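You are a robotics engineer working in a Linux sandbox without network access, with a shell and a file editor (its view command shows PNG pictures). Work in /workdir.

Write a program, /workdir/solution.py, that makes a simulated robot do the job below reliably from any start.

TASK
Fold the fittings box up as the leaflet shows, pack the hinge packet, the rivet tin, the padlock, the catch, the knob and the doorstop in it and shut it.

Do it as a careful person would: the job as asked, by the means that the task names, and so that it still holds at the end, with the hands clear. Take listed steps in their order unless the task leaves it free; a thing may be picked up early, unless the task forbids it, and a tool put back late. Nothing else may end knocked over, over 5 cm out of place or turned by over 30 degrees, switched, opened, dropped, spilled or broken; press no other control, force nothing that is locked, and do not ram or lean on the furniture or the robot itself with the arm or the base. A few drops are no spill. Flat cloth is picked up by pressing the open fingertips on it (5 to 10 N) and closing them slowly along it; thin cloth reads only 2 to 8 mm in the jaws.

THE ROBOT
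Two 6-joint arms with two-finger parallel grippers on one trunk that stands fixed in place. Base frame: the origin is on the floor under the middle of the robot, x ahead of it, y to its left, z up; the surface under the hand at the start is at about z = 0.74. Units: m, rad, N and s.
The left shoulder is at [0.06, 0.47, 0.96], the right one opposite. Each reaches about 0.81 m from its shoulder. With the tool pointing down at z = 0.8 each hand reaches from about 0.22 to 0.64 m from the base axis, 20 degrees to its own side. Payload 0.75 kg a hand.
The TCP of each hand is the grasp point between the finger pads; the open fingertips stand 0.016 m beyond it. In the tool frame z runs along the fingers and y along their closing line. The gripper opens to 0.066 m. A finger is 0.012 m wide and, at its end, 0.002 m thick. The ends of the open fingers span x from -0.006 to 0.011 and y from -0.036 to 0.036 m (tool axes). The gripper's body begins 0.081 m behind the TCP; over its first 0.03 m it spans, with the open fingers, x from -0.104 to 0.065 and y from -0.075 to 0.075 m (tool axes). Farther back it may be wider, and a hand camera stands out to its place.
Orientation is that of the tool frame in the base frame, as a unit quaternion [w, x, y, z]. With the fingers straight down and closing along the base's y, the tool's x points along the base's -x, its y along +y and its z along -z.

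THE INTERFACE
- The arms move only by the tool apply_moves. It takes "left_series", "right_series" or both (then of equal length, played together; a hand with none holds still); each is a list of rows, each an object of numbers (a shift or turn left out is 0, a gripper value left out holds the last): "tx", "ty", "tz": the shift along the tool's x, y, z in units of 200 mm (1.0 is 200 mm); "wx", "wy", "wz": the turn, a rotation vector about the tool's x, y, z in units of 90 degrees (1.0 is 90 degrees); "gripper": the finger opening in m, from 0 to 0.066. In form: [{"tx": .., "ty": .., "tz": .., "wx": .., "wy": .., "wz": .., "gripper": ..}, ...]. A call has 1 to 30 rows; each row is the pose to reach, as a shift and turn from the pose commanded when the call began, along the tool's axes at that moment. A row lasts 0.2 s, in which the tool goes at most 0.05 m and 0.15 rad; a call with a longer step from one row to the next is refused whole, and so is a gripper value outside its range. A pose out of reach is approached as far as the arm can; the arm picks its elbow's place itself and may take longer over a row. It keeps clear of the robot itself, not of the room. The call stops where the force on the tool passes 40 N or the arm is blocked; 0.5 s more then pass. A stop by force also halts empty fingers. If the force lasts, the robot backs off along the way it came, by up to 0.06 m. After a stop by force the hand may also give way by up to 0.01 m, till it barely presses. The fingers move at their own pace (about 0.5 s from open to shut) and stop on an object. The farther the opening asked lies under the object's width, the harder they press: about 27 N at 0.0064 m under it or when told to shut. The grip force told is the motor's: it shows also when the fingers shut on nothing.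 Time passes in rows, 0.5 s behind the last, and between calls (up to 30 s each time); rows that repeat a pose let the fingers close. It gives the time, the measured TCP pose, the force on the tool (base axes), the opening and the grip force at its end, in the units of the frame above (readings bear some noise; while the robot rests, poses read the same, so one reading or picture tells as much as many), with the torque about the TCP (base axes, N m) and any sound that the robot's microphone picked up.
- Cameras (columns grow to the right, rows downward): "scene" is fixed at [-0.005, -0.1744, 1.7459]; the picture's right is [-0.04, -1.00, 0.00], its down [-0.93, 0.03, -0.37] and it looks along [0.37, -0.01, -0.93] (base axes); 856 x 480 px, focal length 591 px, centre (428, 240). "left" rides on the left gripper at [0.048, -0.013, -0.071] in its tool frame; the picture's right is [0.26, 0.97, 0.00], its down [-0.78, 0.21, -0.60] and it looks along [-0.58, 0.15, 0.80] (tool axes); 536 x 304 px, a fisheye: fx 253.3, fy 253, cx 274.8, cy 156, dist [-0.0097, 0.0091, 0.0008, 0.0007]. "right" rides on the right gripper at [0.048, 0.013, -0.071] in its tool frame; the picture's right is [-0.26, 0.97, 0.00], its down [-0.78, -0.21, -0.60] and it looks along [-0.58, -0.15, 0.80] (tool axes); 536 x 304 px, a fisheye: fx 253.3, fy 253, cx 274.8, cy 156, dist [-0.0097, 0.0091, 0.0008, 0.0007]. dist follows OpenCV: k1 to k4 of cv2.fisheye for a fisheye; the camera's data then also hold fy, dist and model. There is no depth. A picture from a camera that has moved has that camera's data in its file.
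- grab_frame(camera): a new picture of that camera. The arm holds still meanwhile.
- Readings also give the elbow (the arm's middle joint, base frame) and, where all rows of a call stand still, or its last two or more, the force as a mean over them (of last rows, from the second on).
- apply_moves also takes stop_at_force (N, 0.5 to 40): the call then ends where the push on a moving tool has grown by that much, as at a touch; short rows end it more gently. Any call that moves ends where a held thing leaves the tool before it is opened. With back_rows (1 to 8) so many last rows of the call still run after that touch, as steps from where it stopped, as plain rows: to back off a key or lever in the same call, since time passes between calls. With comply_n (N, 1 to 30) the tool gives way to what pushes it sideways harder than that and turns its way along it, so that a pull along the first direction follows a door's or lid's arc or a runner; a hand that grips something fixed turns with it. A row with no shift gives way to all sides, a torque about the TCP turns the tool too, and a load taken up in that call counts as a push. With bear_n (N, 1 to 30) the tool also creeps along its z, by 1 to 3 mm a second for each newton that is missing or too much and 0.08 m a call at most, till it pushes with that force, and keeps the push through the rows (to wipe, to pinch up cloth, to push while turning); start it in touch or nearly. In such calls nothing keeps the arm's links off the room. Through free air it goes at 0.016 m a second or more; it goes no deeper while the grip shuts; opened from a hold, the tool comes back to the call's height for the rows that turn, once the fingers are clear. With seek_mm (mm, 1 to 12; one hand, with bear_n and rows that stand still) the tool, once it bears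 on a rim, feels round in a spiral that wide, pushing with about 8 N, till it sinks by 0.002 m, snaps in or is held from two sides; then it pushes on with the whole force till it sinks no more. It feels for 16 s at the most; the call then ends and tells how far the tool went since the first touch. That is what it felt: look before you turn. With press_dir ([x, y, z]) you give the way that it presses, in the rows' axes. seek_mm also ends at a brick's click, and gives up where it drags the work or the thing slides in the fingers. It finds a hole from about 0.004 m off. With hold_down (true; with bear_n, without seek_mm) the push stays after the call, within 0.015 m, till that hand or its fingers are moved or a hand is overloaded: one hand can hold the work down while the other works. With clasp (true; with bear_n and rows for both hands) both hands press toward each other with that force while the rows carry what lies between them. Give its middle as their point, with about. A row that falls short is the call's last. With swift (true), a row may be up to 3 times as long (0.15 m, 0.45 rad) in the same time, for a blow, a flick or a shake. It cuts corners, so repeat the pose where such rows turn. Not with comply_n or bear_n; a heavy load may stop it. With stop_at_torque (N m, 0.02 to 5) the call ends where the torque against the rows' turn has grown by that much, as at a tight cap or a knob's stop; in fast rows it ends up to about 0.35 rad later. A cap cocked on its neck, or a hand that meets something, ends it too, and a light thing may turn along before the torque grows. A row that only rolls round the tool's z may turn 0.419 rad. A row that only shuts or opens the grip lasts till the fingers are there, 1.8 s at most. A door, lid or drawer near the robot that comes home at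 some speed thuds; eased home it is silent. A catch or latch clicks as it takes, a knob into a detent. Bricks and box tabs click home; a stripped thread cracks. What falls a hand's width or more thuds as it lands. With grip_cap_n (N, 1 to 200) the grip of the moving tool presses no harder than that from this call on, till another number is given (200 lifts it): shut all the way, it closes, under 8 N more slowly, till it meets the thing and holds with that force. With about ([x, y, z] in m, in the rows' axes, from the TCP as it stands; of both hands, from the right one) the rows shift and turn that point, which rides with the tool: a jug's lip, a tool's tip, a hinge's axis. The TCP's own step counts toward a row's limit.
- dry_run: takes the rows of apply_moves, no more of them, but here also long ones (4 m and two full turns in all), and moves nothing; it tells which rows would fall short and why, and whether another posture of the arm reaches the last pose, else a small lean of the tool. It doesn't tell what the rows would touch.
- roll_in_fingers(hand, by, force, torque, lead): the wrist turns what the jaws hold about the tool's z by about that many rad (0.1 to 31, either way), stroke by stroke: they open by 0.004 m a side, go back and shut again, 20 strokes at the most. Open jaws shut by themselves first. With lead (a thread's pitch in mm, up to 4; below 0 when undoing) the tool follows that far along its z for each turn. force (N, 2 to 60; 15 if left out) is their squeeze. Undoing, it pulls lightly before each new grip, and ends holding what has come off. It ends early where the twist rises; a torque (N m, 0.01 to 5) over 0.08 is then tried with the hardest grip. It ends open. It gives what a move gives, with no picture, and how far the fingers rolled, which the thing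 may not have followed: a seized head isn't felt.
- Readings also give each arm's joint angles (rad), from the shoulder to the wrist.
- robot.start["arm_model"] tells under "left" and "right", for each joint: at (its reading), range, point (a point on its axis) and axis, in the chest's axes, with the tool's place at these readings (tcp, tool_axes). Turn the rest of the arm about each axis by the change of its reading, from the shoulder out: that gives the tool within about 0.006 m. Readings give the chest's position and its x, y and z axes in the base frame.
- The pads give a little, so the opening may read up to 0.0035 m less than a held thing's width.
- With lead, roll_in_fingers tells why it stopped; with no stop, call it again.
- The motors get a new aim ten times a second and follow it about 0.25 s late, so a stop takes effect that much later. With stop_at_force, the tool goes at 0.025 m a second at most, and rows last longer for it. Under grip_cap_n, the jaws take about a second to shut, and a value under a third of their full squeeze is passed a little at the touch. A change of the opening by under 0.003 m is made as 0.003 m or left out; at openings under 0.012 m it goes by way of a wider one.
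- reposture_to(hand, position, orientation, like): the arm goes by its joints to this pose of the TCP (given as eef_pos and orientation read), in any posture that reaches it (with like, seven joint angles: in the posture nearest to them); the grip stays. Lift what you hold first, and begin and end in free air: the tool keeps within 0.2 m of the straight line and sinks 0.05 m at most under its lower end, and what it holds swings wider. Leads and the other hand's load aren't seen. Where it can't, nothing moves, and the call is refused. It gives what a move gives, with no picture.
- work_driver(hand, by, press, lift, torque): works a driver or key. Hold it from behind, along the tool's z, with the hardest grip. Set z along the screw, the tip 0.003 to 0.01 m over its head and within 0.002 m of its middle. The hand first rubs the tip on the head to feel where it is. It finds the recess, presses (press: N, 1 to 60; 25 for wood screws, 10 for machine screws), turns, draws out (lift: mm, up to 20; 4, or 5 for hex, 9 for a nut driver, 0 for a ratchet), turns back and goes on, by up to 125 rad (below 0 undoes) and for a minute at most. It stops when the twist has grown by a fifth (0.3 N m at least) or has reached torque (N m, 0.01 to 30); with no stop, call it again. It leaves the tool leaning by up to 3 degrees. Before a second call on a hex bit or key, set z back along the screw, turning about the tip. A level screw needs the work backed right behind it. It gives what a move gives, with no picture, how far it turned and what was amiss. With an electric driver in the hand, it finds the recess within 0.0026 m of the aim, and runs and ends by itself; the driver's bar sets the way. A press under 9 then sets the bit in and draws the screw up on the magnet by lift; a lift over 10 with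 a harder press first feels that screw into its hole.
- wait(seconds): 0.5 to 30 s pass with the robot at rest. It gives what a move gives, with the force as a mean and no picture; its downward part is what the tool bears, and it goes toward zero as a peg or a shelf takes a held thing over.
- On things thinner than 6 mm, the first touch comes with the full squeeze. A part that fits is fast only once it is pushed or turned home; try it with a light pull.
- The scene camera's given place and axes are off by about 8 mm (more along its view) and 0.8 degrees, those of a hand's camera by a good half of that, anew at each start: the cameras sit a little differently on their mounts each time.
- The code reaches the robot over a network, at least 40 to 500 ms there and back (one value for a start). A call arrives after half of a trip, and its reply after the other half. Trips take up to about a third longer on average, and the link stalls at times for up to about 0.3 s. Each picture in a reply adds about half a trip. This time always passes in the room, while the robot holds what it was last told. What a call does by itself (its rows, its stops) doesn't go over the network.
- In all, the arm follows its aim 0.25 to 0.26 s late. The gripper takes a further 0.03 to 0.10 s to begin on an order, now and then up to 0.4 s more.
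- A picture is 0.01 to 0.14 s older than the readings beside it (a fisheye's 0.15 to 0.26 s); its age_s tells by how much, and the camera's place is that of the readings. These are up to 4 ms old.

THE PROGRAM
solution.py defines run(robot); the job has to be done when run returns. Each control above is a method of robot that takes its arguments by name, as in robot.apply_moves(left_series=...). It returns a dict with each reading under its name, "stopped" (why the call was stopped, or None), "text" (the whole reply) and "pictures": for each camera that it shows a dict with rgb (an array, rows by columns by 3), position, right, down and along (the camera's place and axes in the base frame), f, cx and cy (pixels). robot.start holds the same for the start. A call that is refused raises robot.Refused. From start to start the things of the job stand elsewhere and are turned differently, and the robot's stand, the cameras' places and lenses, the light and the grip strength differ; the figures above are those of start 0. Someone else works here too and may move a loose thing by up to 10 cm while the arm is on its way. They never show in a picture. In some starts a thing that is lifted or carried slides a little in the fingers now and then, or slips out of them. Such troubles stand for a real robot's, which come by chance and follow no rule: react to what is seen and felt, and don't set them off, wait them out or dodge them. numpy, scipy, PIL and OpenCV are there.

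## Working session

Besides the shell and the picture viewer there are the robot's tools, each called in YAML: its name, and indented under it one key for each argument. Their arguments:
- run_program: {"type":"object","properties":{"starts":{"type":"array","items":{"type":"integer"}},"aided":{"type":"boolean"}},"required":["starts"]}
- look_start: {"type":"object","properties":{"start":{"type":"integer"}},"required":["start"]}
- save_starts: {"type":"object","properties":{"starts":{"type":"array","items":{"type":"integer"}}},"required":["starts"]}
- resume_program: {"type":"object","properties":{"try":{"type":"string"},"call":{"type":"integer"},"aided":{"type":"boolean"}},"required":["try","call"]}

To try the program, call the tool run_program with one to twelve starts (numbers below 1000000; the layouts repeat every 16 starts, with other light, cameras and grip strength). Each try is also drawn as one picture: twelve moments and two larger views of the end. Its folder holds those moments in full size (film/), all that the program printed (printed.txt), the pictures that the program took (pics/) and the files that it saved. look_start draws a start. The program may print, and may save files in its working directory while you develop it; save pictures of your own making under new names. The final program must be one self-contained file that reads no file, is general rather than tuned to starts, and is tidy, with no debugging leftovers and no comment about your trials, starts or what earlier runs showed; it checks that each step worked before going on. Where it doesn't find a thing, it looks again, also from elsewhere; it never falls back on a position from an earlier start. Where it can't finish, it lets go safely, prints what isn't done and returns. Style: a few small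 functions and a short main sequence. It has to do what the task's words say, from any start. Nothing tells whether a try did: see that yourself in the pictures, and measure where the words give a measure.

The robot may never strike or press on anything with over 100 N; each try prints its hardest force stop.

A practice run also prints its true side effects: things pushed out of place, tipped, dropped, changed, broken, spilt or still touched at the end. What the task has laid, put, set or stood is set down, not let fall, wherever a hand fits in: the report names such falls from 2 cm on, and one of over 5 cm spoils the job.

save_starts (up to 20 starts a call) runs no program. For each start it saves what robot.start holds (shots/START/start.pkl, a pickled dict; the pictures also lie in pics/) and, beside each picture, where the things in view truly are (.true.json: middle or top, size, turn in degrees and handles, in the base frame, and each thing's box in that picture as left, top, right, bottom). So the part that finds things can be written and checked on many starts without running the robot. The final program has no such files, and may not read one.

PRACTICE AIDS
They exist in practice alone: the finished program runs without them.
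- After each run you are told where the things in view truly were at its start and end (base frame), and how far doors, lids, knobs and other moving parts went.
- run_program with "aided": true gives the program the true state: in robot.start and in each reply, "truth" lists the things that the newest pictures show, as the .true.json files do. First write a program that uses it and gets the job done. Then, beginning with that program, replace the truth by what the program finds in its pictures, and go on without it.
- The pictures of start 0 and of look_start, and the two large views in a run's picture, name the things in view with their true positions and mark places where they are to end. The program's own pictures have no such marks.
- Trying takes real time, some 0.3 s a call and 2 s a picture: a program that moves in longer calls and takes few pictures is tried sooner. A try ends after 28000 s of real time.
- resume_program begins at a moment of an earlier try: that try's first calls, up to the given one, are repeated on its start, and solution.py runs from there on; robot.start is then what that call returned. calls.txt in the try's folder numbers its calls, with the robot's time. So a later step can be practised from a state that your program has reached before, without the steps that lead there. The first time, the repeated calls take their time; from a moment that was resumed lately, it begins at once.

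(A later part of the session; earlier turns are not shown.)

```bash
cd /workdir; cat src/f_rig.py src/g_job.py
```

```text
# ---------------------------------------------------------------- moving

def between(a, b, t):
    """The pose that lies a part t of the way from pose a to pose b."""
    return a[0] + (b[0] - a[0]) * t, a[1] @ rotation(rotation_vector(a[1].T @ b[1]) * t)


def strides(a, b, step, turn):
    """How many steps of some length and turn lie between two poses."""
    return max(norm(b[0] - a[0]) / step, norm(rotation_vector(a[1].T @ b[1])) / turn)


def paced(rows):
    """Each arm's rows, with more put in wherever a step would be longer than the robot allows."""
    result = {arm: [arm.command] for arm in rows}
    for moment in zip(*rows.values()):
        legs = [(series, series[-1], row) for series, row in zip(result.values(), moment)]
        count = 1 + int(max(strides(a, b, 48, 0.145) for _, a, b in legs))
        for series, a, b in legs:
            series += [(*between(a, b, (k + 1) / count), b[2]) for k in range(count)]
    return {arm: series[1:] for arm, series in result.items()}


class Rig:
    """Moves the two arms."""

    def __init__(self, robot):
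        self.robot, self.reply, self.clicks = robot, robot.start, 0
        self.left, self.right = self.arms = Arm('left', robot.start), Arm('right', robot.start)

    def other(self, arm):
        return self.right if arm is self.left else self.left

    def call(self, control, **arguments):
        try:
            reply = getattr(self.robot, control)(**arguments)
        except self.robot.Refused as refusal:
            raise Failed(f'a call was refused: {refusal}')
        self.clicks += ''.join(re.findall('heard.*', reply['text'])).count('click')
        if 'time_s' in reply:
            self.reply = reply
            for arm in self.arms:
                arm.read(reply)
        return reply

    def wait(self, seconds):
        self.call('wait', seconds=seconds)

    def anchor(self, arm):
        """Sends the last command as an absolute pose, since the rows only ever tell the way on from it."""
        x, y, z, w = Rotation.from_matrix(arm.command[1]).as_quat().tolist()
        self.call('reposture_to', hand=arm.name, position=(arm.command[0] / 1000).tolist(), orientation=[w, x, y, z],
                  like=self.reply[arm.name + '_joint angles'])

    def play(self, rows, **options):
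        """Sends rows for one arm or both, 30 at a time."""
        while any(rows.values()):
            rows = paced(rows)
            reply = self.call('apply_moves', **options, **{
                arm.name + '_series': arm.series(series[:30]) for arm, series in rows.items()})
            ended = re.search(r'(?:stopped in|out of reach.*?) row (\d+)', reply['text'])
            done, count = int(ended.group(1)) if ended else 30, max(map(len, rows.values()))
            for arm, series in rows.items():
                arm.command = series[:done][-1]
            if 'now the measured one' in reply['text']:
                rows = {arm: rows.get(arm, [arm.command] * count) for arm in self.arms}
                for arm in self.arms:
                    arm.command = arm.told
            if 'left the tool' in (reply['stopped'] or '') and not any(len(arm.cargo) for arm in self.arms):
                done = max(done - 1, 1)  # it was only card that slid out of a pinch
            elif reply['stopped'] or ended:
                for arm in self.arms:
                    arm.rest()
                raise Failed(reply['stopped'] or 'a pose was out of reach')
            rows = {arm: series[done:] for arm, series in rows.items()}

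    def move(self, arm, *goals, also=(), step=25, turn=0.11, hold=0, **options):
        """Moves in straight lines through the goals, and the other arm in step with it through its own."""
        paths = {arm: goals, self.other(arm): also} if also else {arm: goals}
        rows = {mover: [] for mover in paths}
        for k in range(len(goals)):
            legs = {mover: (mover.goal, path[min(k, len(path) - 1)]) for mover, path in paths.items()}
            count = max(max(strides(a, b, step, turn), norm(b.push - a.push) / 6, 1) for a, b in legs.values())
            for mover, (a, b) in legs.items():
                for t in np.linspace(0, 1, int(count + 1.99))[1:]:
                    q = mover.solve(Goal(*between(a, b, t)))[0]
                    rows[mover].append(mover.row(q, b.width, a.push + (b.push - a.push) * t))
                mover.goal = b
        self.play({mover: series + series[-1:] * hold for mover, series in rows.items()}, **options)

    def grip(self, arm, width, rows=4, **options):
        self.move(arm, arm.goal.opened(width), hold=rows - 1, **options)

    def settle(self, arm, tolerance=1.5):
        """Corrects the command, by a few newtons at most, until the fingertips have got to their goal."""
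        limit = 6 * LEVERS / STIFFNESS
        for _ in range(3):
            if norm(arm.tip - arm.goal.tip) < tolerance:
                return
            error = np.where(abs(arm.target - arm.joints) > 0.0015, arm.target - arm.joints, 0)
            arm.bias = np.clip(arm.bias + error * np.where(np.sign(error) * arm.sense > 0.5, 1, 0.5), -limit, limit)
            arm.sense = np.where(error, np.sign(error), arm.sense)
            self.move(arm, arm.goal)

    def route(self, arm, goal, obstacles):
        """Joint angles to pass on the way to a goal: the shortest of some raised and widened ways that is clear."""
        tree, others = cKDTree(obstacles), self.other(arm).balls(whole=True)

        def clearance(q, width):
            balls = arm.balls(q, width)
            room = min((tree.query(balls[:, :3])[0] - balls[:, 3]).min(), headroom(balls).min())
            return min(room, gap(balls, others) - 8), balls[0, :3]

        def via(end, height, shift=(0, 0)):
            tip = vec(*end.tip[:2] + vec(*shift) * (1, arm.side), max(end.tip[2], BENCH + height))
            return np.clip(arm.solve(end._replace(tip=tip))[0], *(LIMITS + (0.12, -0.12)).T + arm.offsets)

        def danger(way):
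            worst = 0
            for k, (a, b) in enumerate(zip(way, way[1:])):
                for t in np.linspace(0, 1, int(abs(b - a) @ LEVERS / 30) + 2)[1:]:
                    clear, place = clearance(a + (b - a) * t, goal.width if k else arm.goal.width)
                    worst = max(worst, min(20, *(c - 3 + 0.2 * norm(place - p) for c, p in ends)) - clear)
            return worst

        first, last = arm.target, arm.solve(goal)[0]
        ends = clearance(first, arm.goal.width), clearance(last, goal.width)
        ways = [[first, first, last]] + [
            [first, via(arm.goal, height), via(arm.goal, height, shift), via(goal, height, shift), via(goal, height), last]
            for height in (70, 110, 160, 220, 290) for shift in ((0, 0), (-50, 0), (0, 90), (-50, 180))]
        tried = []
        for way in sorted(ways, key=lambda way: (abs(np.diff(way, axis=0)) @ LEVERS).sum()):
            tried.append((danger(way), way))
            if not tried[-1][0]:
                break
        worst, way = min(tried, key=lambda pair: pair[0])
        dbg(route=(arm.name, len(tried), worst, [round(c) for c, _ in ends]))
        if worst > 25:
            raise Failed('no way is clear')
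        return way

    def swing(self, arm, way, goal):
        """Moves by the joints along a way to a goal."""
        rows, arm.bias = [], np.zeros(6)
        for k, (a, b) in enumerate(zip(way, way[1:])):
            poses = [arm.forward(q)[:2] for q in np.linspace(a, b, 9)]
            pace = max(strides(*leg, 35, 0.125) for leg in zip(poses, poses[1:]))
            if pace > 0.005 or k == len(way) - 2:
                steps = np.linspace(a, b, int(max(8 * pace, abs(b - a).max() / 0.2)) + 2)[1:]
                rows += [arm.row(q, goal.width if k else arm.goal.width) for q in (*steps, b)]
        arm.goal = goal
        self.play({arm: rows})


# ---------------------------------------------------------------- looking

Sighting = namedtuple('Sighting', 'arm reading told seen weight round')
ERRORS = np.r_[np.tile(np.repeat((0.05, 0.05, 6, 0.008), 3), 2), np.repeat((8, 0.014), 3)]
WIDE = (34, 24, 16, 10, 6, 4, 2.5, 1.5, 1)
ANY_ANGLE = range(1, 112, 9)
WALLS = ('far side', 'near side', 'far front ear', 'near front ear', 'front', 'top', 'inner')


class Job(Rig):
    """The robot, and what it knows of its own errors, the box, the fittings and the room."""

    def __init__(self, robot):
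        super().__init__(robot)
        self.box, self.room, self.places, self.stowed = Box(0, 0), None, {}, set()
        self.solids, self.locked = np.zeros((1, 3)), False
        self.unsure = {}  # the hinges being worked on, and the angles that a mishap may leave them at
        self.errors, self.sightings, self.rounds = np.zeros(30), [], []

    def camera(self, arm, reading, told, errors):
        """The true pose of an arm's camera, or of the scene camera."""
        if arm is None:
            return told[0] + errors[24:27], told[1] @ rotation(errors[27:30])
        return arm.correct(*told, reading, *errors[12 * self.arms.index(arm):][:12].reshape(2, 6))

    def view(self, arm=None):
        """A new picture from an arm's camera, or from the scene camera."""
        name = arm.name if arm else 'scene'
        view = View(self.call('grab_frame', camera=name)['pictures'][name])
        view.position, view.axes = self.camera(arm, arm and arm.reading, view.told, self.errors)
        if arm and arm.holding:
            view.doubt = 2, 0.02
        elif not self.sightings:
            view.doubt = 8, 0.014
        for each in self.arms:
            if each is arm:
                view.hide_fingers(arm.position, arm.axes, arm.width)
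            else:
                view.hide_balls(each.balls(whole=True))
        return view

    def sight(self, arm=None):
        """Notes where a camera sees itself over the flat blank, and calibrates anew."""
        view = self.view(arm)
        view.doubt = 8, 0.05 if arm else 0.014
        fit = best(fit_box(self.box, [view], 0.01, scales=WIDE[k:]) for k in range(4))
        dbg(sight=(arm, view, fit))
        if fit.share < 0.36:
            return False
        error = fit.cameras[0]
        seen = self.box.local(view.position + error[:3]), self.box.axes.T @ view.axes @ rotation(error[3:])
        spread = fit.spread[3:, 3:] + np.diag(np.repeat((0.7, 0.003 if arm else 0.0005), 3) ** 2)
        weight = np.linalg.inv(np.linalg.cholesky(spread))
        self.sightings.append(Sighting(arm, arm and arm.reading, view.told, seen, weight, len(self.rounds) - 1))
        self.calibrate()
        return True

    def calibrate(self):
        """Finds the errors, and the blank's place in each round, that agree best with all sightings."""
        def misfit(x):
            misses = [x[:30] / ERRORS]
            for s in self.sightings:
                position, axes = self.camera(s.arm, s.reading, s.told, x)
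                box = Box(*x[30 + 3 * s.round:][:3])
                miss = s.weight @ np.r_[position - box.point(s.seen[0]), rotation_vector(s.seen[1].T @ box.axes.T @ axes)]
                misses.append(miss / (1 + miss @ miss / 50) ** 0.35)
            return np.concatenate(misses)
        scale = np.r_[ERRORS, np.tile((8, 8, 1), len(self.rounds))]
        x = least_squares(misfit, np.concatenate([self.errors, *self.rounds]), x_scale=scale, max_nfev=6).x
        dbg(misfit=misfit(x))
        self.errors, self.rounds = x[:30], list(x[30:].reshape(-1, 3))
        self.box.place = self.rounds[-1].copy()
        for arm, offsets in zip(self.arms, x[:24].reshape(2, 12)[:, :6]):
            arm.target, arm.offsets = arm.target + offsets - arm.offsets, offsets
            arm.read(self.reply)
            position, axes = arm.forward(arm.target)[:2]
            arm.goal = arm.goal._replace(tip=position + axes @ TIP, axes=axes)

    def loose(self, doubt):
        """The hinges that may have moved since they were last seen."""
        return {name: doubt for name, angle in self.box.angles.items() if angle and not (self.locked and name in WALLS)}

    def look(self, *arms, scan=(), shift=4, views=()):
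        """Fits the box anew to the hands' pictures. scan names the hinges to measure, and the angles to try."""
        views = [*views, *map(self.view, arms)]
        guesses, free = self.box.variants(dict(scan)), dict.fromkeys(hinges_of(scan), 7)
        loose = {**self.loose(3), **free}
        if len(guesses) > 3:
            rough = [fit_box(guess, views, shift, free, scales=(6, 2.5)) for guess in guesses]
            guesses = [fit.box for fit in sorted(rough, key=lambda fit: -fit.score)[:3]]
        fit = best(fit_box(guess, views, shift, loose, scales=(6, 3, 1.5, 1)) for guess in guesses)
        if fit.share < 0.33 or shift > 4:
            fit = best([fit, *(fit_box(fit.box, views, 12, loose, scales=WIDE[k:]) for k in range(4))])
        dbg(look=(arms, scan, fit))
        if fit.share < 0.2:
            raise Failed('the box is not where it was expected')
        self.box = Box(*fit.box.place, {**self.box.angles, **{name: fit.box.angle(name) for name in free}})

    def packed(self, name):
        """Whether a fitting has been set down in the box, or has slipped out of the fingers into it."""
        place = self.box.local(self.places.get(name, np.zeros(4))[:3])
        return name in self.stowed or self.locked and (abs(place[:2]) < (92, 68)).all()

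    def obstacles(self, but=None):
        """Points on everything that the arms must keep clear of."""
        fittings = [placed(footprint(name), place) for name, place in self.places.items() if name != but]
        return np.vstack([self.box.surface(), self.solids, *fittings])

    def travel(self, arm, goal):
        """Takes an arm to a goal through free air. The other one makes room unless it is holding the box."""
        if goal is not arm.park and not self.other(arm).holding:
            self.park(self.other(arm))
        if arm.ease(goal) < -3:
            raise Failed('a pose is out of reach')
        self.swing(arm, self.route(arm, goal, self.obstacles()), goal)

    def park(self, *arms):
        for arm in arms or self.arms:
            if norm(arm.goal.tip - arm.park.tip) > 60:
                self.travel(arm, arm.park)


# ---------------------------------------------------------------- getting ready

def survey(job):
    """Finds the box, the room and the loose fittings in a picture of the whole bench."""
    job.park()
    for arm in job.arms:
        job.anchor(arm)
    view, loose = job.view(), job.loose(6)
    fit = best([search_box(view, job.box, loose), fit_box(job.box, [view], 6, loose)])
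    for key, angles in job.unsure.items():
        free = dict.fromkeys(hinges_of([key]), 7)
        other = best(fit_box(guess, [view], 3, free, (4, 2, 1)) for guess in fit.box.variants({key: angles}))
        fit = best([fit, fit_box(other.box, [view], 6, loose)])
    if fit.share < 0.3:
        raise Failed('the box is not in sight')
    view.adjust(fit.cameras[0])
    job.box, job.room = fit.box, Room(view, fit.box)
    job.places = {name: place for name, place in job.places.items() if job.packed(name)}
    for name in FITTINGS.keys() - job.stowed:
        place, score = job.room.find(name, view)
        dbg(item=(name, place, score))
        if score > (0.6 if job.packed(name) else 0.4):
            job.places[name] = place
    job.solids = job.room.solids(job.places)
    dbg(look=((), None, fit))


def viewpoint(job, arm, azimuth, lean, roll, target=None):
    """A free pose with this orientation from which the arm's camera looks at the box or a target, if there is one."""
    axes, solids = tool(azimuth * arm.side, lean) @ yawed(roll * arm.side), cKDTree(job.obstacles())
    for z, v, u in product((0, 50), (90, 0, 150, -90, -170), (0, -60, 60)):
        aim = job.box.point((u, v * arm.side - 50 * (arm is job.right), z)) if target is None else target + (u, 0, z)
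        goal = Goal(aim - axes @ (-100, 0, 115), axes)
        q, ease = arm.solve(goal)
        balls = arm.balls(q)
        if ease > 20 and min((solids.query(balls[:, :3])[0] - balls[:, 3]).min(), headroom(balls).min()) > 40:
            return goal


def calibrate(job, orientations):
    """Calibrates both arms and the scene camera by looking at the flat blank from several sides."""
    survey(job)
    earlier = list(job.sightings)
    job.rounds.append(job.box.place.copy())
    try:
        job.sight()
        for arm in job.arms:
            for goal in filter(None, (viewpoint(job, arm, *orientation) for orientation in orientations)):
                job.travel(arm, goal)
                job.sight(arm)
            if sum(sighting.arm is arm for sighting in job.sightings) < 2:
                raise Failed(f'the {arm.name} camera does not find the box')
        survey(job)
        if norm(job.box.place - job.rounds[-1]) > 6:
            raise Failed('the box has moved')
    except Failed:
        job.sightings = earlier
        job.rounds.pop()
        raise


def inspect(job):
    """Measures the hinges that were being worked on, from pictures taken all round."""
    views = [job.room.view]
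    for arm, azimuth in product(job.arms, (-80, 0)):
        if goal := viewpoint(job, arm, azimuth, 10, 0):
            job.travel(arm, goal)
            views.append(job.view(arm))
    for key in [*job.unsure, *[*job.unsure][:-1]]:
        job.look(views=views, scan={key: [job.box.angle(key), *job.unsure[key]]})
```

```bash
cd /workdir; cat src/h_carry.py src/i_fold.py
```

```text
# ---------------------------------------------------------------- carrying fittings

Plan = namedtuple('Plan', 'arm take put place')


def grasp(name, place, turn, lean, tilt=0):
    """The open fingers round a fitting, turned against its length, leaning along and tilted across the jaws."""
    axes, width = tool(place[3] + turn, lean), FITTINGS[name].width + 24
    tip = place[:3] + UP * (6 + 0.3 * abs(tilt)) - 4.5 * axes[:, 0] + 6 * axes[:, 2] * (1, 1, 0)
    return Goal(tip, rotation(yawed(place[3] + turn)[:, 0] * np.radians(tilt)) @ axes, width)


def plan(job, name, targets):
    """The way to take a fitting and put it on one of some targets that leaves the most room and reach to spare."""
    fitting, tree = FITTINGS[name], cKDTree(job.obstacles(but=name))

    def spare(arm, goal):
        ease = arm.ease(goal, goal.backed(45))
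        if ease < 0:
            return -100
        balls = np.vstack([arm.balls(arm.solve(end)[0], goal.width) for end in (goal, goal.backed(25))])
        room = tree.query(balls[:, :3])[0] - balls[:, 3] - 10 * (balls[:, 3] > 20)
        return min(ease, room.min() + 6, headroom(balls)[balls[:, 3] > 20].min() - 10, 12)

    found = [(-np.inf, None)]
    for arm, lean in product(job.arms, range(0, 41, 8)):
        takes = [(spare(arm, goal) - abs(tilt) / 3, turn, goal)
                 for turn in range(0, 360, 180 if fitting.turns else 20)
                 for tilt in ((0, -10, 10, -20, 20) if fitting.turns else (0,))
                 for goal in [grasp(name, job.places[name], turn, lean, tilt)]]
        for worth, turn, take in sorted(takes, key=lambda option: -option[0])[:4]:
            for place, cost in targets if worth > -15 else ():
                put = grasp(name, place, turn * bool(fitting.turns), lean).opened(fitting.width + 9)
                twist = norm(rotation_vector(take.axes.T @ put.axes))
                if worth + 12 - lean / 8 - cost - twist > max(value for value, _ in found):
                    found.append((worth + spare(arm, put) - lean / 8 - cost - twist, Plan(arm, take, put, place)))
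    value, chosen = max(found, key=lambda option: option[0])
    dbg(plan=(name, value, chosen))
    return chosen if value > -15 else None


def sweep(job, name):
    """Looks for a fitting with the hands' cameras."""
    least = 0.45
    for arm, y in product(job.arms, (130, 300, 470)):
        if least < 0.7 and (goal := viewpoint(job, arm, 0, 0, 0, vec(430, y * arm.side, BENCH + 40))):
            job.travel(arm, goal)
            place, score = job.room.find(name, job.view(arm))
            dbg(item=(name, place, score))
            if score > least:
                job.places[name], least = place, score
    job.solids = job.room.solids(job.places)


def approach(job, name, targets):
    """Hovers over a fitting until the hand's camera has seen it where it is to be taken. Gives the plan."""
    searches = cycle((lambda: survey(job), lambda: sweep(job, name)))
    for _ in range(8):
        if name not in job.places:
            next(searches)()
            continue
        if not (chosen := plan(job, name, targets)):
            raise Failed(f'the {name} is out of reach')
        arm, expected = chosen.arm, job.places[name]
        job.travel(arm, chosen.take.backed(45))
        job.settle(arm)
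        view = job.room.crop(job.view(arm), placed(footprint(name), expected))
        job.places[name], score = locate(view, name, expected)
        change = job.places[name] - expected
        dbg(item=(name, job.places[name], score))
        if score < 0.5:
            del job.places[name]
        elif norm(change[:2]) < 6 and abs(np.sin(np.radians(change[3]))) < 0.12:
            return chosen._replace(take=chosen.take.shifted(change[:3]))
    raise Failed(f'the {name} was not found')


def check_grip(arm, name):
    if not 10 < arm.width < FITTINGS[name].width + 7:
        raise Failed(f'the {name} is not in the fingers')


def set_down(job, arm, name, put):
    """Lifts the gripped fitting, takes it over a place, lowers it there and lets go of it."""
    arm.goal = arm.goal.opened(0)
    job.move(arm, arm.goal.raised(40), step=15)
    check_grip(arm, name)
    job.travel(arm, put.raised(65).opened(0))
    job.settle(arm, 2)
    check_grip(arm, name)
    job.move(arm, put.raised(8).opened(0), step=15)
    job.settle(arm, 2)
    job.move(arm, put.raised(-1).opened(0), step=4)
    check_grip(arm, name)
    arm.cargo = arm.cargo[:0]
    job.grip(arm, max(arm.width + 9, put.width))
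    job.move(arm, arm.goal.raised(25), arm.goal.raised(65), step=15)


def carry(job, name, targets):
    """Picks a fitting up and sets it down on one of some targets. If that goes wrong, it puts it back."""
    arm, take, put, place = approach(job, name, targets)
    job.move(arm, take.backed(20), take, step=12)
    job.settle(arm)
    job.grip(arm, 0, 6)
    dbg(held=(name, arm.width))
    check_grip(arm, name)
    body = placed(FITTINGS[name].shape * 0.75, job.places.pop(name))
    arm.cargo = np.c_[(body - arm.position) @ arm.axes, np.full(len(body), 8)]
    try:
        set_down(job, arm, name, put)
    except Failed:
        if len(arm.cargo) and arm.width > 10:
            set_down(job, arm, name, take)
        raise
    finally:
        arm.cargo = arm.cargo[:0]
        job.places[name] = vec(*arm.tip[:2], *place[2:])
    job.places[name] = place


def bare_spots(job, name, keep_free, near):
    """Targets on bare bench for a fitting, each with a cost that grows with its distance from a point."""
    free = job.room.bare & ~keep_free & ~grown(cells(job.obstacles(but=name)), 5)
    room = cv2.distanceTransform(np.uint8(free), cv2.DIST_L2, 5) * CELL - norm(footprint(name)[:, :2], axis=1).max()
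    cost = norm(MAP - near, axis=2) / 25 - np.minimum(room, 20) / 4 + np.where(room < 4, 1000, 0)
    spots = []
    while len(spots) < 14 and cost.min() < 500:
        spots.append((MAP.reshape(-1, 3)[cost.argmin()], cost.min()))
        cost[norm(MAP - spots[-1][0], axis=2) < 45] = 1000
    return [(vec(*spot, yaw), cost - spots[0][1]) for spot, cost in spots for yaw in range(0, 360, 45)]


def clear_way(job, places):
    """Moves the fittings that lie where the box will be slid, on its way to some places, aside."""
    way = [job.box.place, *places]
    steps = np.vstack([np.linspace(a, b, 12) for a, b in zip(way, way[1:])])
    finger = Box(*places[-1]).point(vec(*product((-20, 0, 20), (-320, -335), [0])))  # where one goes under the flap
    swept = grown(cells(np.vstack([finger, *(Box(*place, job.box.angles).surface() for place in steps)])), 25)
    for name in FITTINGS:
        if name in job.places and (cells(placed(footprint(name), job.places[name])) & swept).any():
            carry(job, name, bare_spots(job, name, grown(swept, 8), job.places[name][:3]))


def pack(job, name):
    """Puts a fitting on its spot in the box, by way of a nearer place on the bench if the hand needs that."""
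    def spots():
        return [(vec(*job.box.point((*FITTINGS[name].spot, 3)), job.box.place[2] + turn), 0) for turn in (90, -90)]

    if name in job.places and not plan(job, name, spots()):
        near = vec(400, 330 * np.sign(job.places[name][1]), BENCH)
        carry(job, name, bare_spots(job, name, grown(cells(job.box.surface()), 50), near))
    carry(job, name, spots())
    job.stowed.add(name)
# ---------------------------------------------------------------- holding and dragging the box

class Hold(namedtuple('Hold', 'spot azimuth lean width push', defaults=(90, 45, 40, (0, 0, -19)))):
    """How a hand presses on the box. At azimuth 90 its fingers lean toward the other arm."""

    def goal(self, box, arm):
        return at(box, self.spot, tool(-self.azimuth * arm.side, self.lean), self.width)


ON_BASE = Hold((0, -5, 3))
BEHIND_BASE = Hold((0, -55, 3), width=OPEN)
ON_LID = Hold((0, -155, 3))
ON_FRONT_WALL = Hold((0, 69, 55), push=(0, -3, -15))
UNDER_FLAP = ON_FRONT_WALL._replace(lean=58)
INSIDE_BACK = BEHIND_BASE._replace(lean=22)


def let_go(job, *arms):
    """Takes the hands off the box."""
    arms = [arm for arm in arms or job.arms if arm.holding]
    for arm in arms:
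        arm.holding, arm.steady = None, False
    if arms:
        paths = [[arm.goal.eased(), arm.goal.raised(25)] for arm in arms]
        job.move(arms[0], *paths[0], also=paths[1] if paths[1:] else ())


def press(job, arm, how, firmly=False):
    """Sets a hand's fingertips on the box."""
    job.travel(arm, how.goal(job.box, arm).raised(35))
    job.look(arm)
    goal = how.goal(job.box, arm)
    job.move(arm, goal.raised(6))
    job.settle(arm, 3)
    job.move(arm, goal, goal.pushing(job.box.axes @ how.push * 0.75), step=3)
    arm.holding, arm.steady, arm.sense = how, firmly, arm.sense * (not firmly)
    job.move(arm, goal.pushing(job.box.axes @ how.push))


def hold(job, arm, how):
    """Holds the box down with one hand."""
    if arm.holding != how:
        let_go(job)
        press(job, arm, how, firmly=True)


def light_hold(job, arm, spots, place):
    """The hold on one of some spots that has the most reach and room both where the box is and at another place."""
    def spare(how, box):
        q, ease = arm.solve(how.goal(box, arm))
        balls, card = arm.balls(q, how.width), box.surface()
        distances = cKDTree(np.vstack([job.solids, card[card[:, 2] > BENCH + 6]])).query(balls[:, :3])[0]
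        return min(ease, (distances - balls[:, 3]).min(), headroom(balls)[balls[:, 3] > 30].min() - 20, 30)

    holds = [Hold((*spot, 3), azimuth, lean, 50, (0, 0, -8)) for spot in spots for azimuth in (90, 60, 120) for lean in (15, 30, 45)]
    return max(holds, key=lambda how: min(spare(how, job.box), spare(how, Box(*place, job.box.angles))))


def drag(job, place):
    """Slides the box over the bench to a place, with both hands pressed lightly on it."""
    def miss():
        return norm((job.box.place - place) * (1.2, 0.8, 3))

    def path(arm):
        start = arm.goal
        goals = [Goal(stage.point(job.box.local(start.tip)), stage.axes @ job.box.axes.T @ start.axes, *start[2:])
                 for stage in (Box(*p) for p in np.linspace(job.box.place, place, 5))]
        return [goal.pushing(3.6 * unit(goals[-1].tip - start.tip)) for goal in goals]

    def finish(arm):
        end = arm.goal
        return [end._replace(tip=end.tip + (end.tip - arm.tip) * (1, 1, 0)), end.eased()]

    for tolerance in (10, 10, 13, 16):
        if miss() < tolerance:
            return
        let_go(job)
        front = [(0, 105), (-50, 155)] if job.box.angle('front') < 5 else [(0, 10), (0, -30)]
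        for arm, spots in zip(job.arms, (front, [(0, -200), (-30, -230), (30, -230), (50, -165)])):
            press(job, arm, light_hold(job, arm, spots, place))
        job.move(job.left, *path(job.left), also=path(job.right), step=12, turn=0.05)
        dbg(state='dragged')
        job.move(job.left, *finish(job.left), also=finish(job.right))
        job.box = Box(*place, job.box.angles)
        let_go(job)
        job.look(*job.arms, shift=12)
    if miss() > 20:
        raise Failed('the box does not slide into place')


# ---------------------------------------------------------------- folding

def spring(length, angle, lever):
    """The force with which a hinge of some length resists being bent."""
    return 1.08 * length * np.radians(max(min(angle, 21), 0.45 * angle)) / lever


class Crease:
    """A panel that lies flat, and the poses in which one fingertip bends it up from behind its free edge."""

    def __init__(self, name, point, reach, length, azimuth, lean, force, scoop=7):
        self.name, self.point, self.reach, self.length = name, vec(*point, SKIN), reach, length
        self.axis, self.upright = vec(*PANELS[name].axis, 0), tool(azimuth, lean)
        self.outward, self.force, self.scoop = np.cross(UP, self.axis), force, scoop
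        self.finger = np.sign(self.upright[:, 1] @ self.outward)

    def axes(self, tilt):
        return rotation(-self.axis * np.radians(tilt)) @ self.upright

    def turned(self, angle):
        return rotation(self.axis * np.radians(angle))

    def goal(self, box, angle, beyond=0, depth=0, behind=1.5, inward=0, lift=0):
        """The finger at the panel's edge, or beyond it, or some depth down its back, pushing inward and lifting."""
        tilt, turn = np.interp(angle, (50, 100), (self.scoop, 25)), self.turned(angle)
        p = self.point + turn @ (self.outward * (self.reach + beyond) - UP * behind)
        p -= depth * self.turned(max(angle, 94 - tilt)) @ self.outward
        return at(box, vec(*p[:2], max(p[2], 0)), self.axes(tilt), OPEN - 36 * ramp(angle, 95, 135), self.finger,
                  turn @ (UP * lift - self.outward * inward))


SIDES = Crease('far side', (96.4, 15), 51.4, 141, -90, 30, 10), Crease('near side', (-96.4, 15), 51.4, 141, -90, 12, 12)
FRONT = Crease('front', (0, 74.1), 105.9, 195, 0, 8, 9, 18)
FLAP = Crease('flap', (0, -263.3), 42.8, 175, 0, 8, 13)


def pry(job, arm, crease, force):
    """Presses a fingertip against a flat panel's edge and lifts the panel by it, so that it stays off the bench."""
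    def goal(angle, **options):
        return crease.goal(job.box, angle, **options)

    def braced(angle, share=1):
        return held.pushing(job.box.axes @ crease.outward * 0.55 * share * force * np.cos(np.radians(angle)))

    def lift(*angles):
        job.move(arm, *(goal(a, behind=1, inward=force, lift=spring(crease.length, a, crease.reach) + 2)
                        for a in angles), also=[braced(a) for a in angles], step=30, hold=6)

    held = job.other(arm).rebase()
    job.travel(arm, goal(0, beyond=5).raised(25))
    job.move(arm, goal(0, beyond=5).raised(7))
    job.settle(arm, 1)
    job.look(arm)
    job.box.angles[crease.name] = 1
    job.move(arm, goal(0, beyond=4).raised(3), goal(0, beyond=4, lift=-4), step=2)
    arm.steady = True
    for share in (0.5, 0.8, 1):
        job.move(arm, goal(0, inward=share * force, lift=-4), also=[braced(0, share)], step=2)
        dbg(state=f'lean{share}')
        if share < 1:  # where the finger has got to tells best where the edge is
            job.box.place[:2] += (arm.tip - arm.goal.tip)[:2]
            held = held._replace(tip=job.other(arm).tip)
    arm.steady = False
    lift(4, 8, 12, 16, 20)
    dbg(state='20')
    lift(23, 26, 29, 32)
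    dbg(state='pried')
    job.move(arm, goal(32), goal(32, beyond=15), also=[held])
    job.look(arm, scan={crease.name: range(1, 32, 6)})


def bend(job, arm, crease, end, dwell):
    """Bends a raised panel over to an angle and keeps it there a while, so that the card takes a set."""
    def pushed(a):
        lift = spring(crease.length, a, crease.reach - 14) * (1 - 0.4 * ramp(a, 90, 150)) + 6 * ramp(a, 150, 172)
        return crease.goal(job.box, a, depth=14, inward=150 / crease.reach * ramp(a, 80, 40), lift=lift)

    start = job.box.angle(crease.name)
    job.travel(arm, crease.goal(job.box, max(start - 12, 30), beyond=15))
    job.settle(arm, 2)
    job.move(arm, crease.goal(job.box, max(start - 12, min(start, 30)), beyond=6, depth=14), step=15)
    job.move(arm, *map(pushed, np.linspace(start, end, int((end - start) / 10) + 2)), step=15)
    job.wait(dwell)
    dbg(state='bent')
    arm.bias, rest = np.zeros(6), 0.58 * end
    job.move(arm, *(crease.goal(job.box, a, depth=14) for a in np.linspace(end, rest - 18, 8)))
    job.move(arm, arm.goal.raised(35))
    if rest > 70:  # an upright panel is best seen from inside
        job.travel(arm, at(job.box, crease.point - 80 * crease.outward + UP * 85, crease.upright))
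    ears = {name: (-5,) for name, panel in PANELS.items() if panel.parent == crease.name and 'ear' in name}
    job.look(*job.arms, scan={crease.name: (start, *rest + np.arange(-28, 15, 7)), **ears})


def fold(job, arm, how, crease, end, dwell, least):
    """Creases a panel, while the other hand holds the box, until it stands at some least angle by itself."""
    hold(job, job.other(arm), how)
    job.unsure, bends = {crease.name: ANY_ANGLE}, 0
    for tries in range(10):
        angle = job.box.angle(crease.name)
        if angle >= least - 4 * max(bends - 1, 0):
            return
        if crease.reach * np.radians(angle) < 7:
            pry(job, arm, crease, crease.force * (1, 1.1, 0.9)[tries % 3])
        else:
            bend(job, arm, crease, min(end + 6 * bends, 172), dwell)
            bends += 1
    raise Failed(f'the {crease.name} does not stay up')


def ear_goal(box, name, angle, width=12, above=0, off=1.5, force=0):
    """The narrowly open fingers astride an ear's end, one of them against its outer face."""
    su, sv = (1 if 'far' in name else -1), (1 if 'front' in name else -1)
    p, axes = box.on(name, (su * (118.4 + above), sv * 119.7, -off), {name: angle})
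    down, along, normal = -su * axes[:, 0], axes[:, 1], axes[:, 2]
    if su > 0:  # on the far side the hand leans away from the leaflet
        out = vec(0.7, -0.7 * sv, 0)
        down = unit(down + 0.22 * (out @ along) * along + 0.18 * max(out @ normal, 0) * normal)
    x = unit(sv * (along - down * (along @ down)))
    return Goal(box.point(p + normal * width / 2), box.axes @ vec(x, np.cross(down, x), down).T, width,
                box.axes @ normal * force)


def fold_ear(job, arm, how, name, end, least):
    """Swings an ear of a standing side wall in, until it stays at some least angle."""
    def goal(*arguments, **options):
        return ear_goal(job.box, name, *arguments, **options)

    hold(job, job.other(arm), how)
    job.unsure = {name: range(-44, 112, 9)}
    for _ in range(3):
        start = job.box.angle(name)
        if start >= least:
            return
        job.travel(arm, goal(start, 30, above=45, off=15))
        job.settle(arm, 2)
        job.look(arm, scan={name: (start, start - 14, start - 28)})
        start = job.box.angle(name)
        job.move(arm, goal(start, 30, off=15), goal(start, off=5))
        job.move(arm, *(goal(a, force=spring(60, a, 48)) for a in np.linspace(start, end, int((end - start) / 7.5) + 1)),
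                 step=15, turn=0.14)
        job.wait(6)
        dbg(state='bent')
        arm.bias, rest = np.zeros(6), 0.58 * end
        job.move(arm, *map(goal, np.linspace(end, rest, 6)), goal(rest, 24, off=12), goal(rest, 24, above=60, off=12),
                 turn=0.14)
        job.look(*job.arms, scan={name: (start, -20, -40, -60, *rest + np.arange(-28, 15, 7))})
        end += 5
    if job.box.angle(name) < least - 2:
        raise Failed(f'the {name} does not stay in')


def prefold_wall(job):
    """Takes the half raised front wall between the fingers and turns them, which bends its two upper hinges."""
    def goal(front, tilt, width=8, reach=48, off=2):
        p, _ = job.box.on('front', (0, 74.1 + reach, off), {'front': front})
        return at(job.box, p, FRONT.axes(tilt), width, -FRONT.finger)

    arm, front = job.left, job.box.angle('front')
    hold(job, job.right, BEHIND_BASE)
    job.unsure = dict.fromkeys(('front', 'top', 'inner'), ANY_ANGLE)
    job.travel(arm, goal(front, 90 - front, 30, 125, 15))
    job.move(arm, goal(front, 90 - front, 30, off=15), goal(front, 90 - front, off=4))
    job.move(arm, *(goal(front + (20 - front) * t, 90 - front + (front - 123) * t) for t in np.linspace(0.2, 1, 5)))
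    job.settle(arm, 2)
    job.wait(6)
    dbg(state='bent')
    arm.bias = np.zeros(6)
    job.move(arm, goal(30, -10), goal(40, 0), goal(40, 0, 30, off=10))
    job.move(arm, arm.goal.raised(80))
    job.look(*job.arms, scan={'front': (35, 49), 'top': (50,), 'inner': (3, 18, 33)})


def roll_wall(job):
    """Rolls the inner wall over the ears and down inside, while the other finger pushes the front wall upright."""
    def goal(front, roll, reach=38, off=0, astride=False):
        angles = {'front': front, 'top': min(roll, 90), 'inner': max(roll - 90, 0)}
        p, axes = job.box.on('inner', (0, 131.9 + reach, -SKIN - off), angles)
        tilt = 20 * ramp(roll, 160, 110)
        width = (77 + 33 / np.tan(np.radians(front)) - p[1]) / np.cos(np.radians(tilt)) if astride else OPEN
        return at(job.box, (0, *p[1:]), FRONT.axes(tilt), min(width, OPEN), -FRONT.finger, 2 * axes[:, 2])

    arm, front, roll = job.left, job.box.angle('front'), job.box.angle('top') + job.box.angle('inner')
    hold(job, job.right, BEHIND_BASE)
    job.unsure = dict.fromkeys(('front', 'top', 'inner'), ANY_ANGLE)
    if roll < 90:
        job.travel(arm, goal(front, roll, 30, 20).raised(20))
        job.move(arm, goal(front, roll, 30, 20))
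        job.settle(arm, 2)
        job.move(arm, *(goal(*way) for way in np.linspace((front, roll, 30), (66, 87, 38), 5)), step=15)
        dbg(state='85')
        job.move(arm, goal(70, 102), goal(75, 112), step=10)
    else:
        job.travel(arm, goal(front, min(roll, 150), astride=True).raised(60))
        job.settle(arm, 2)
        job.move(arm, goal(front, min(roll, 150), astride=True), step=10)
    roll = np.clip(roll, 112, 150)
    job.move(arm, *(goal(max(a, front), roll, astride=True) for a in (75, 82, 90)), step=5)
    dbg(state='112')
    job.move(arm, *(goal(90, max(a, roll), astride=True) for a in (120, 135, 150, 160)), step=10)
    dbg(state='160')


def seat_tabs(job):
    """Pinches the inner wall against the front wall and drags it down till its tabs click or it goes no further."""
    def goal(z, width, push=0):
        return at(job.box, (0, max(76, 70 + width / 2) - width / 2, z), FRONT.axes(0), width, push=(0, 0, push))

    arm, clicks, slides = job.left, job.clicks, 0
    for _ in range(4):
        if job.clicks >= clicks + 2 or slides == 2 or arm.width > 38:
            break
        width = max(arm.width, 15) + 3
        job.grip(arm, width, 3, grip_cap_n=200)
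        job.move(arm, goal(11, width), step=3)
        dbg(state='low')
        z = job.box.local(arm.tip)[2]
        job.move(arm, goal(z, width), goal(z, 12), goal(z, 0, 3), hold=8)
        dbg(state='pinched')
        if arm.width < 10.5:
            job.move(arm, goal(z, 0, -18), hold=2)
            job.move(arm, goal(z - 2, 0, -18), hold=15, grip_cap_n=10)
            slides += job.box.local(arm.tip)[2] < z - 4
            dbg(state='dragged')
    job.move(arm, goal(15, max(arm.width + 10, 30)), hold=3, grip_cap_n=200)
    job.move(arm, arm.goal.raised(90))
    return job.clicks >= clicks + 2 or slides == 2
```

```bash
cd /workdir; cat src/j_lid.py src/k_main.py; cat dev/m1.py dev/build.py; ls dev
```

```text
# ---------------------------------------------------------------- the lid

LID = 'back', 'lid', 'flap'
LID_POSES = [*product((32, 41, 50), range(1, 60, 9), [62]), *((87, a, 175 - a) for a in (74, 81, 88, 95))]


def slope(box):
    """How steep the line from the back wall's foot to the lid's end is."""
    return box.angle('back') + 0.73 * box.angle('lid')


def turned_over(box):
    """How far the lid has turned from lying flat on the bench: 180 when the box is shut."""
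    return box.angle('back') + box.angle('lid')


def flap_goal(box, angles, width=0, reach=20, off=0, pull=0):
    """One finger behind the flap at some reach from its hinge, pointing along it as well as the bench allows."""
    p, _ = box.on('flap', (0, -263.3 - reach, -SKIN - off), dict(zip(LID, angles)))
    p += pull * unit(p + (0, 74, 0))
    return at(box, vec(*p[:2], max(p[2], 3)), FLAP.axes(min(90 - sum(angles), 45)), width, FLAP.finger)


def take_flap(job):
    """Gets a finger under the flap, lifts it clear of the bench and pinches it. Gives the lid's angles."""
    arm, now = job.right, job.box.angle(LID)
    hold(job, job.left, ON_FRONT_WALL)
    job.travel(arm, flap_goal(job.box, now, 40, 53, 15).raised(25))
    job.move(arm, flap_goal(job.box, now, 40, 53, 15).raised(5))
    job.settle(arm, 2)
    job.look(*job.arms, scan={'back': (), 'flap': ()})
    now = job.box.angle(LID)
    job.move(arm, *(flap_goal(job.box, now, 40, reach, 15) for reach in (50, 32)), step=6)
    dbg(state='scooped')
    lifted = max(now[0], 25), *now[1:]
    job.move(arm, flap_goal(job.box, np.mean([now, lifted], 0), 36, 24), flap_goal(job.box, lifted, 14, 20, 4), step=12)
    job.move(arm, flap_goal(job.box, lifted), hold=3)
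    dbg(state='pinched')
    return lifted


def swing_flap(job, bent, rest):
    """Takes the lid by its flap, bends its three hinges to some angles for a while, and lets go at others."""
    start = take_flap(job)
    job.move(job.right, *(flap_goal(job.box, a, pull=5) for a in np.linspace(start, bent, 9)[1:]), step=20)
    job.wait(4)
    dbg(state='bent')
    job.right.bias = np.zeros(6)
    job.move(job.right, *(flap_goal(job.box, a) for a in np.linspace(bent, rest, 6)), step=20)
    job.move(job.right, *(flap_goal(job.box, rest, 36, reach, 16) for reach in (20, 20, 20, 75)))
    job.box.angles['lid'] = 0
    job.look(*job.arms, scan={'back': range(3, 58, 9), 'flap': (start[2], rest[2])})


def wing_goal(box, name, bearing, radius, roll, width, back, pull=0):
    """The fingers at a wing's end, pointing along its hinge: at some bearing and radius from that, and rolled."""
    side = 1 if 'far' in name else -1
    p, _ = box.on(name, (side * (92.3 + radius), -225 - pull, 0), {name: bearing, 'back': back, 'lid': 0})
    return Goal(box.point(p), box.axes @ about(0, np.radians(35)) @ tool(0, 0) @ yawed(-side * roll), width)


def measure_wing(job, name, bearing, *angles):
    """Looks along a wing's hinge from beyond the lid's end."""
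    job.travel(job.right, wing_goal(job.box, name, bearing, 26, bearing, 50, slope(job.box)).backed(55))
    job.look(*job.arms, scan={'back': (), name: angles})


def turn_wing(job, name):
    """Pinches a wing and turns it up about its hinge, keeping the lid taut."""
    def goal(angle, width=0, back=52, pull=5):
        return wing_goal(job.box, name, angle, 26, angle, width, back, pull)

    arm = job.right
    measure_wing(job, name, job.box.angle(name))
    start, back = job.box.angle(name), slope(job.box)
    job.move(arm, goal(start, 50, back, 0).backed(45))
    job.settle(arm, 2)
    job.move(arm, goal(start, 50, back, 0), goal(start, 14, pull=0), step=15)
    job.grip(arm, 0)
    dbg(state='pinched')
    job.move(arm, *map(goal, np.linspace(start, 130, 9)), turn=0.14)
    job.wait(3)
    dbg(state='bent')
    arm.bias = np.zeros(6)
    job.move(arm, *map(goal, (110, 90, 70)), turn=0.14)
    job.move(arm, goal(70, 30), goal(70, 30), goal(70, 40, back), goal(70, 40, back).backed(50))
    measure_wing(job, name, 70, start, 50, 60, 70, 80)


def squeeze_wing(job, name):
    """Comes up under the lid beside a raised wing, and squeezes the two flat together."""
    def goal(angle, loose=0, back=52):
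        half = (180 - angle) / 2
        radius, width = 30 * np.cos(np.radians(half)) - 6, 60 * np.sin(np.radians(half)) + 2
        return wing_goal(job.box, name, 180 - half, radius - loose, -half, min(width + loose, OPEN), back)

    arm, start, low = job.right, max(job.box.angle(name), 66), min(slope(job.box), 40) - 10
    beside = goal(start, 14, low).backed(70).shifted(job.box.axes[:, 0] * (25 if 'far' in name else -25))
    job.travel(arm, beside)
    job.move(arm, goal(start, 14, low), goal(start, 14))
    job.settle(arm, 2)
    job.move(arm, *map(goal, np.linspace(start, 158, 9)), step=8)
    dbg(state='squeezed')
    job.move(arm, goal(172).opened(0), hold=10)
    dbg(state='bent')
    arm.bias = np.zeros(6)
    job.move(arm, *map(goal, (150, 125, 100)), goal(85, 14), goal(85, 14, low), beside)
    measure_wing(job, name, 70, start, 85, 92, 99)


def fold_wing(job, name):
    """Creases a wing of the raised lid until it points inward enough to pass the side wall."""
    job.unsure = {name: ANY_ANGLE}
    for _ in range(4):
        if job.box.angle(name) < 86:
            hold(job, job.left, INSIDE_BACK)
            (turn_wing if job.box.angle(name) < 50 else squeeze_wing)(job, name)
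    if job.box.angle(name) < 86:
        raise Failed(f'the {name} does not stay in')


def lid_goal(box, back, lid, reach, off=0, force=0):
    """The right hand's fingertips on the lid's outer face, at some reach from its hinge."""
    p, panel = box.on('lid', (0, -125 - reach, -SKIN - off), {'back': back, 'lid': lid})
    axes = tool(90, np.interp(reach, (12, 80), (50, 68)))
    p -= 4.5 * axes[:, 0] * np.clip(8 * axes[:, 0] @ panel[:, 2], -1, 1)
    return Goal(box.point(p), box.axes @ axes, 40, box.axes @ panel[:, 2] * force)


def hinge_goal(box, lid, flap, off=0, force=0):
    """The fingers astride the flap's hinge, with one tip on the lid and one on the flap."""
    angles = dict(zip(LID, (90, lid, flap)))
    upper, _ = box.on('lid', (0, -263.3 + 24, -SKIN - off), angles)
    lower, axes = box.on('flap', (0, -263.3 - 26, -SKIN - off), angles)
    tilt = max(np.degrees(np.arctan2(upper[2] - lower[2], lower[1] - upper[1])), 6)
    return at(box, (upper + lower) / 2, FRONT.axes(tilt), norm(lower - upper), push=force * (axes[:, 2] - 0.3 * UP))


def top_goal(box, z, tilt=20, width=OPEN, force=1):
    """One fingertip pressing down on the front of the lid, with the other one before the box."""
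    return at(box, (0, 38, z), FRONT.axes(tilt), width, -FRONT.finger, (0, 0, -force))


def tip_lid(job):
    """Pushes the back wall upright and tips the lid over the box. The right hand stays on it."""
    def push(*poses):
        job.move(job.right, *(lid_goal(job.box, *pose, reach, force=1.5) for pose in poses), step=18)

    back, lid, flap = job.box.angle(LID)
    reach = np.interp(lid, (30, 45, 55), (80, 30, 12))  # a creased lid gives way sooner than the back wall
    hold(job, job.left, UNDER_FLAP)
    job.travel(job.right, lid_goal(job.box, back, lid, reach, 15).backed(reach))
    job.move(job.right, lid_goal(job.box, back, lid, reach, 15), step=15)
    push(*np.linspace((back, lid), (90, lid + 8), 8), *np.linspace((90, lid + 8), (90, max(46, lid + 8)), 5))
    dbg(state='raised')
    job.right.holding = True
    let_go(job, job.left)
    job.move(job.left, job.left.goal.shifted(job.box.axes @ (0, 70, 30)))
    push((90, 54), (90, 62))
    job.settle(job.right, 2)
    job.box.angles.update(back=90, lid=62)
    job.travel(job.left, hinge_goal(job.box, 62, flap, 10).raised(35))
    job.look(*job.arms, scan={'lid': (54, 62, 70), 'flap': (50, 65)})
    if abs(job.box.angle('lid') - 62) > 11:
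        raise Failed('the lid has not tipped over')


def tuck_flap(job):
    """Backs the box with one hand, while the other bends the flap in and guides it down behind the front wall."""
    def behind(v, z=39, force=0):
        return at(job.box, (0, v, z), tool(90, 45), push=(0, force, 0))

    def guide(*poses):
        before = right.tip
        job.move(left, *(hinge_goal(job.box, *pose, force=1.5 + 3.5 * ramp(pose[1], 60, 100)) for pose in poses),
                 also=[right.goal._replace(push=job.box.axes[:, 1] * 4)], step=7, hold=2)
        shift = job.box.axes[:, 1] * ((right.tip - before) @ job.box.axes[:, 1])
        job.box.place[:2] += shift[:2]
        miss = (left.tip - left.goal.tip - shift) @ job.box.axes
        dbg(state=f'{poses[-1]}', miss=miss)
        if max(miss[1:]) > 9:
            raise Failed('the flap does not go in')

    (left, right), (_, lid, flap) = job.arms, job.box.angle(LID)
    job.move(left, hinge_goal(job.box, lid, flap, 8))
    job.settle(left, 2)
    job.move(left, hinge_goal(job.box, lid + 3, flap + 4, force=1.5), step=5)
    dbg(state='touched')
    job.move(right, right.goal.backed(25), behind(-110, 70), behind(-95))
    job.move(right, behind(-82, force=2), step=5)
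    job.settle(right, 2)
    dbg(state='backed')
    guide(*np.linspace((lid + 3, flap + 4), (64, 100), 4)[1:])
    guide((64, 110), (64, 119))
    guide((70, 119), (78, 116))
    job.move(left, *(top_goal(job.box, *pose) for pose in ((77, 30, 36), (75, 20, 50), (74, 20, OPEN))), step=5)
    dbg(state='freed')
    dbg(peek=0)


def press_lid(job):
    """Presses the lid home, once its flap is behind the front wall."""
    job.move(job.left, top_goal(job.box, 54, force=3), step=5)
    dbg(state='down')
    if job.left.tip[2] > job.left.goal.tip[2] + 12:
        raise Failed('the flap has not gone in')
    job.move(job.left, top_goal(job.box, 54, force=12))
    job.wait(6)
    dbg(state='home')
    job.move(job.left, top_goal(job.box, 110, force=0), step=10)
    job.box.angles.update(zip(LID, (88, 94, 85)))
# ---------------------------------------------------------------- the job

def stations(job):
    """Where the box is to lie for the side walls, for the front wall, and for the rest."""
    edge = MAP[job.room.bench & (abs(MAP[..., 1]) < 10)][:, 0].min()
    return vec((np.clip(edge + 162, 400, 422), 75, 0), (390, 40, 0), (385, 8, 0))


def get_ready(job):
    calibrate(job, [(-60, 10, 0), (-20, 40, 90), (-130, 40, -90), (-30, 40, -90)])


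def make_room(job):
    clear_way(job, stations(job))
    drag(job, stations(job)[0])
    calibrate(job, [(30, 40, -90), (0, 10, 0), (-100, 15, -45), (-80, 40, 90)])


def fold_sides(job):
    drag(job, stations(job)[0])
    for crease, end in zip(SIDES, (154, 148)):  # any farther, and the ears would be bent back against the base
        fold(job, job.left, ON_BASE, crease, end, 6, 78)


def fold_front_ears(job):
    drag(job, stations(job)[1])
    for name in ('near front ear', 'far front ear'):
        fold_ear(job, job.left, BEHIND_BASE, name, 133, 64)


def fold_front(job):
    drag(job, stations(job)[1])
    fold(job, job.left, BEHIND_BASE, FRONT, 97, 6, 38)
    if job.box.angle('top') < 30:
        prefold_wall(job)


def lock_front(job):
    roll_wall(job)
    job.locked = seat_tabs(job)
    if not job.locked:
        job.look(*job.arms, scan={'front': (40, 55, 90), 'top': (50, 70), 'inner': (10, 55, 105)})
        raise Failed('the tabs do not click')
    job.box.angles.update(dict.fromkeys(WALLS, 90), top=80, inner=100)


def fold_back_ears(job):
    drag(job, stations(job)[2])
    for name in ('near back ear', 'far back ear'):
        fold_ear(job, job.right, ON_FRONT_WALL, name, 148, 83)


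def lift_flap(job):
    drag(job, stations(job)[2])
    fold(job, job.right, ON_LID, FLAP, 62, 1, 28)


def fold_back(job):
    job.unsure = {LID[:2]: list(product(range(1, 58, 8), (1, 10, 20, 30))), 'flap': range(1, 60, 9)}
    swing_flap(job, (90, 8, 0), (40, 2, 10))
    if job.box.angle('back') < 26:
        raise Failed('the back wall does not stay up')


def fold_wings(job):
    for name in ('near wing', 'far wing'):
        fold_wing(job, name)


def fold_flap(job):
    job.unsure = {'flap': ANY_ANGLE}
    swing_flap(job, (25, 5, 115), (39, 2, 62))
    let_go(job)
    if job.box.angle('flap') < 45:
        raise Failed('the flap does not stay bent')


def pack_all(job):
    survey(job)
    for name in FITTINGS:
        if not job.packed(name):
            pack(job, name)


def shut(job):
    job.unsure = {LID: LID_POSES}
    if turned_over(job.box) < 155:
        tip_lid(job)
        tuck_flap(job)
    else:
        job.travel(job.left, top_goal(job.box, 110, force=0))
    press_lid(job)
    review(job)
    if turned_over(job.box) < 175:
        raise Failed('the lid does not stay shut')


STEPS = {'finding the box': get_ready, 'making room': make_room, 'the side walls': fold_sides,
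         'the front ears': fold_front_ears, 'the front wall': fold_front, 'locking the front wall': lock_front,
         'getting under the lid': lift_flap, 'the back ears': fold_back_ears, 'the back wall': fold_back,
         'the wings': fold_wings, 'the flap': fold_flap, 'packing': pack_all, 'shutting the lid': shut}


def withdraw(job):
    """Lets go of the box and takes both hands out of the way."""
    for arm in job.arms:
        arm.holding = None
        arm.rest()
        if arm.tip[2] < BENCH + 120:
            job.grip(arm, min(arm.width + 15, OPEN), grip_cap_n=200)
            job.move(arm, arm.goal.backed(40), arm.goal.backed(40).raised(30), step=15)
    job.park()


def review(job):
    """Lets go and looks at everything anew."""
    withdraw(job)
    survey(job)
    if job.unsure:
        inspect(job)


def attempt(job, step, recover=review, tries=6):
    """Does a step, and after a failure recovers and tries again. Tells whether it worked."""
    for k in range(tries):
        try:
            if k:
                recover(job)
            step(job)
            job.unsure = {}
            return True
        except (Failed, ValueError, cv2.error) as trouble:
            print('Trouble:', trouble)
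            dbg(failed=trouble)
    return False


def run(robot):
    job, left = Job(robot), list(STEPS)
    while left and attempt(job, STEPS[left[0]]):
        left.pop(0)
    attempt(job, withdraw, withdraw)
    print('Not done: ' + ', '.join(left) if left else 'The box is folded, packed and shut.')
def run(robot): devrun(robot,99,tries=3)
import glob,sys,re
src=''.join(open(f).read().rstrip('\n')+'\n\n\n' for f in sorted(glob.glob('/workdir/src/[a-z]_*.py'))).rstrip('\n')+'\n'
if sys.argv[1:]==['final']:
    open('/workdir/solution.py','w').write(''.join(l for l in src.splitlines(True) if 'dbg(' not in l))
else:
    open('/workdir/dev/built.py','w').write(src+'\n'+open('/workdir/dev/tail.py').read())
    open('/workdir/solution.py','w').write("import sys; sys.path.insert(0,'/workdir/dev')\nimport built\nfrom built import *\n"+open(sys.argv[1]).read())
__pycache__
an10.py
an10b.py
an10c.py
build.py
built.py
cal.pkl
ctl.py
data.py
design.py
ev1.py
ev2.py
ev3.py
ev4.py
ev5.py
ev6.py
final_083.py
fr2.py
fric.py
job.py
kin.py
lib.py
m1.py
m2.py
m3.py
m4.py
m5.py
mos.py
old.py
ov.py
p.sh
pv.py
reach.py
reach2.py
rect.py
rm.py
s14.py
shots.py
src_080
src_082
src_083
src_085
src_086
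src_089
stiff.py
sum.sh
t.py
t1.py
t2.py
t3.py
t4.py
t5.py
t6.py
t7.py
t8.py
t9.py
tail.py
tops.py
views.py
vis.py
zm.py
zoom.py
```

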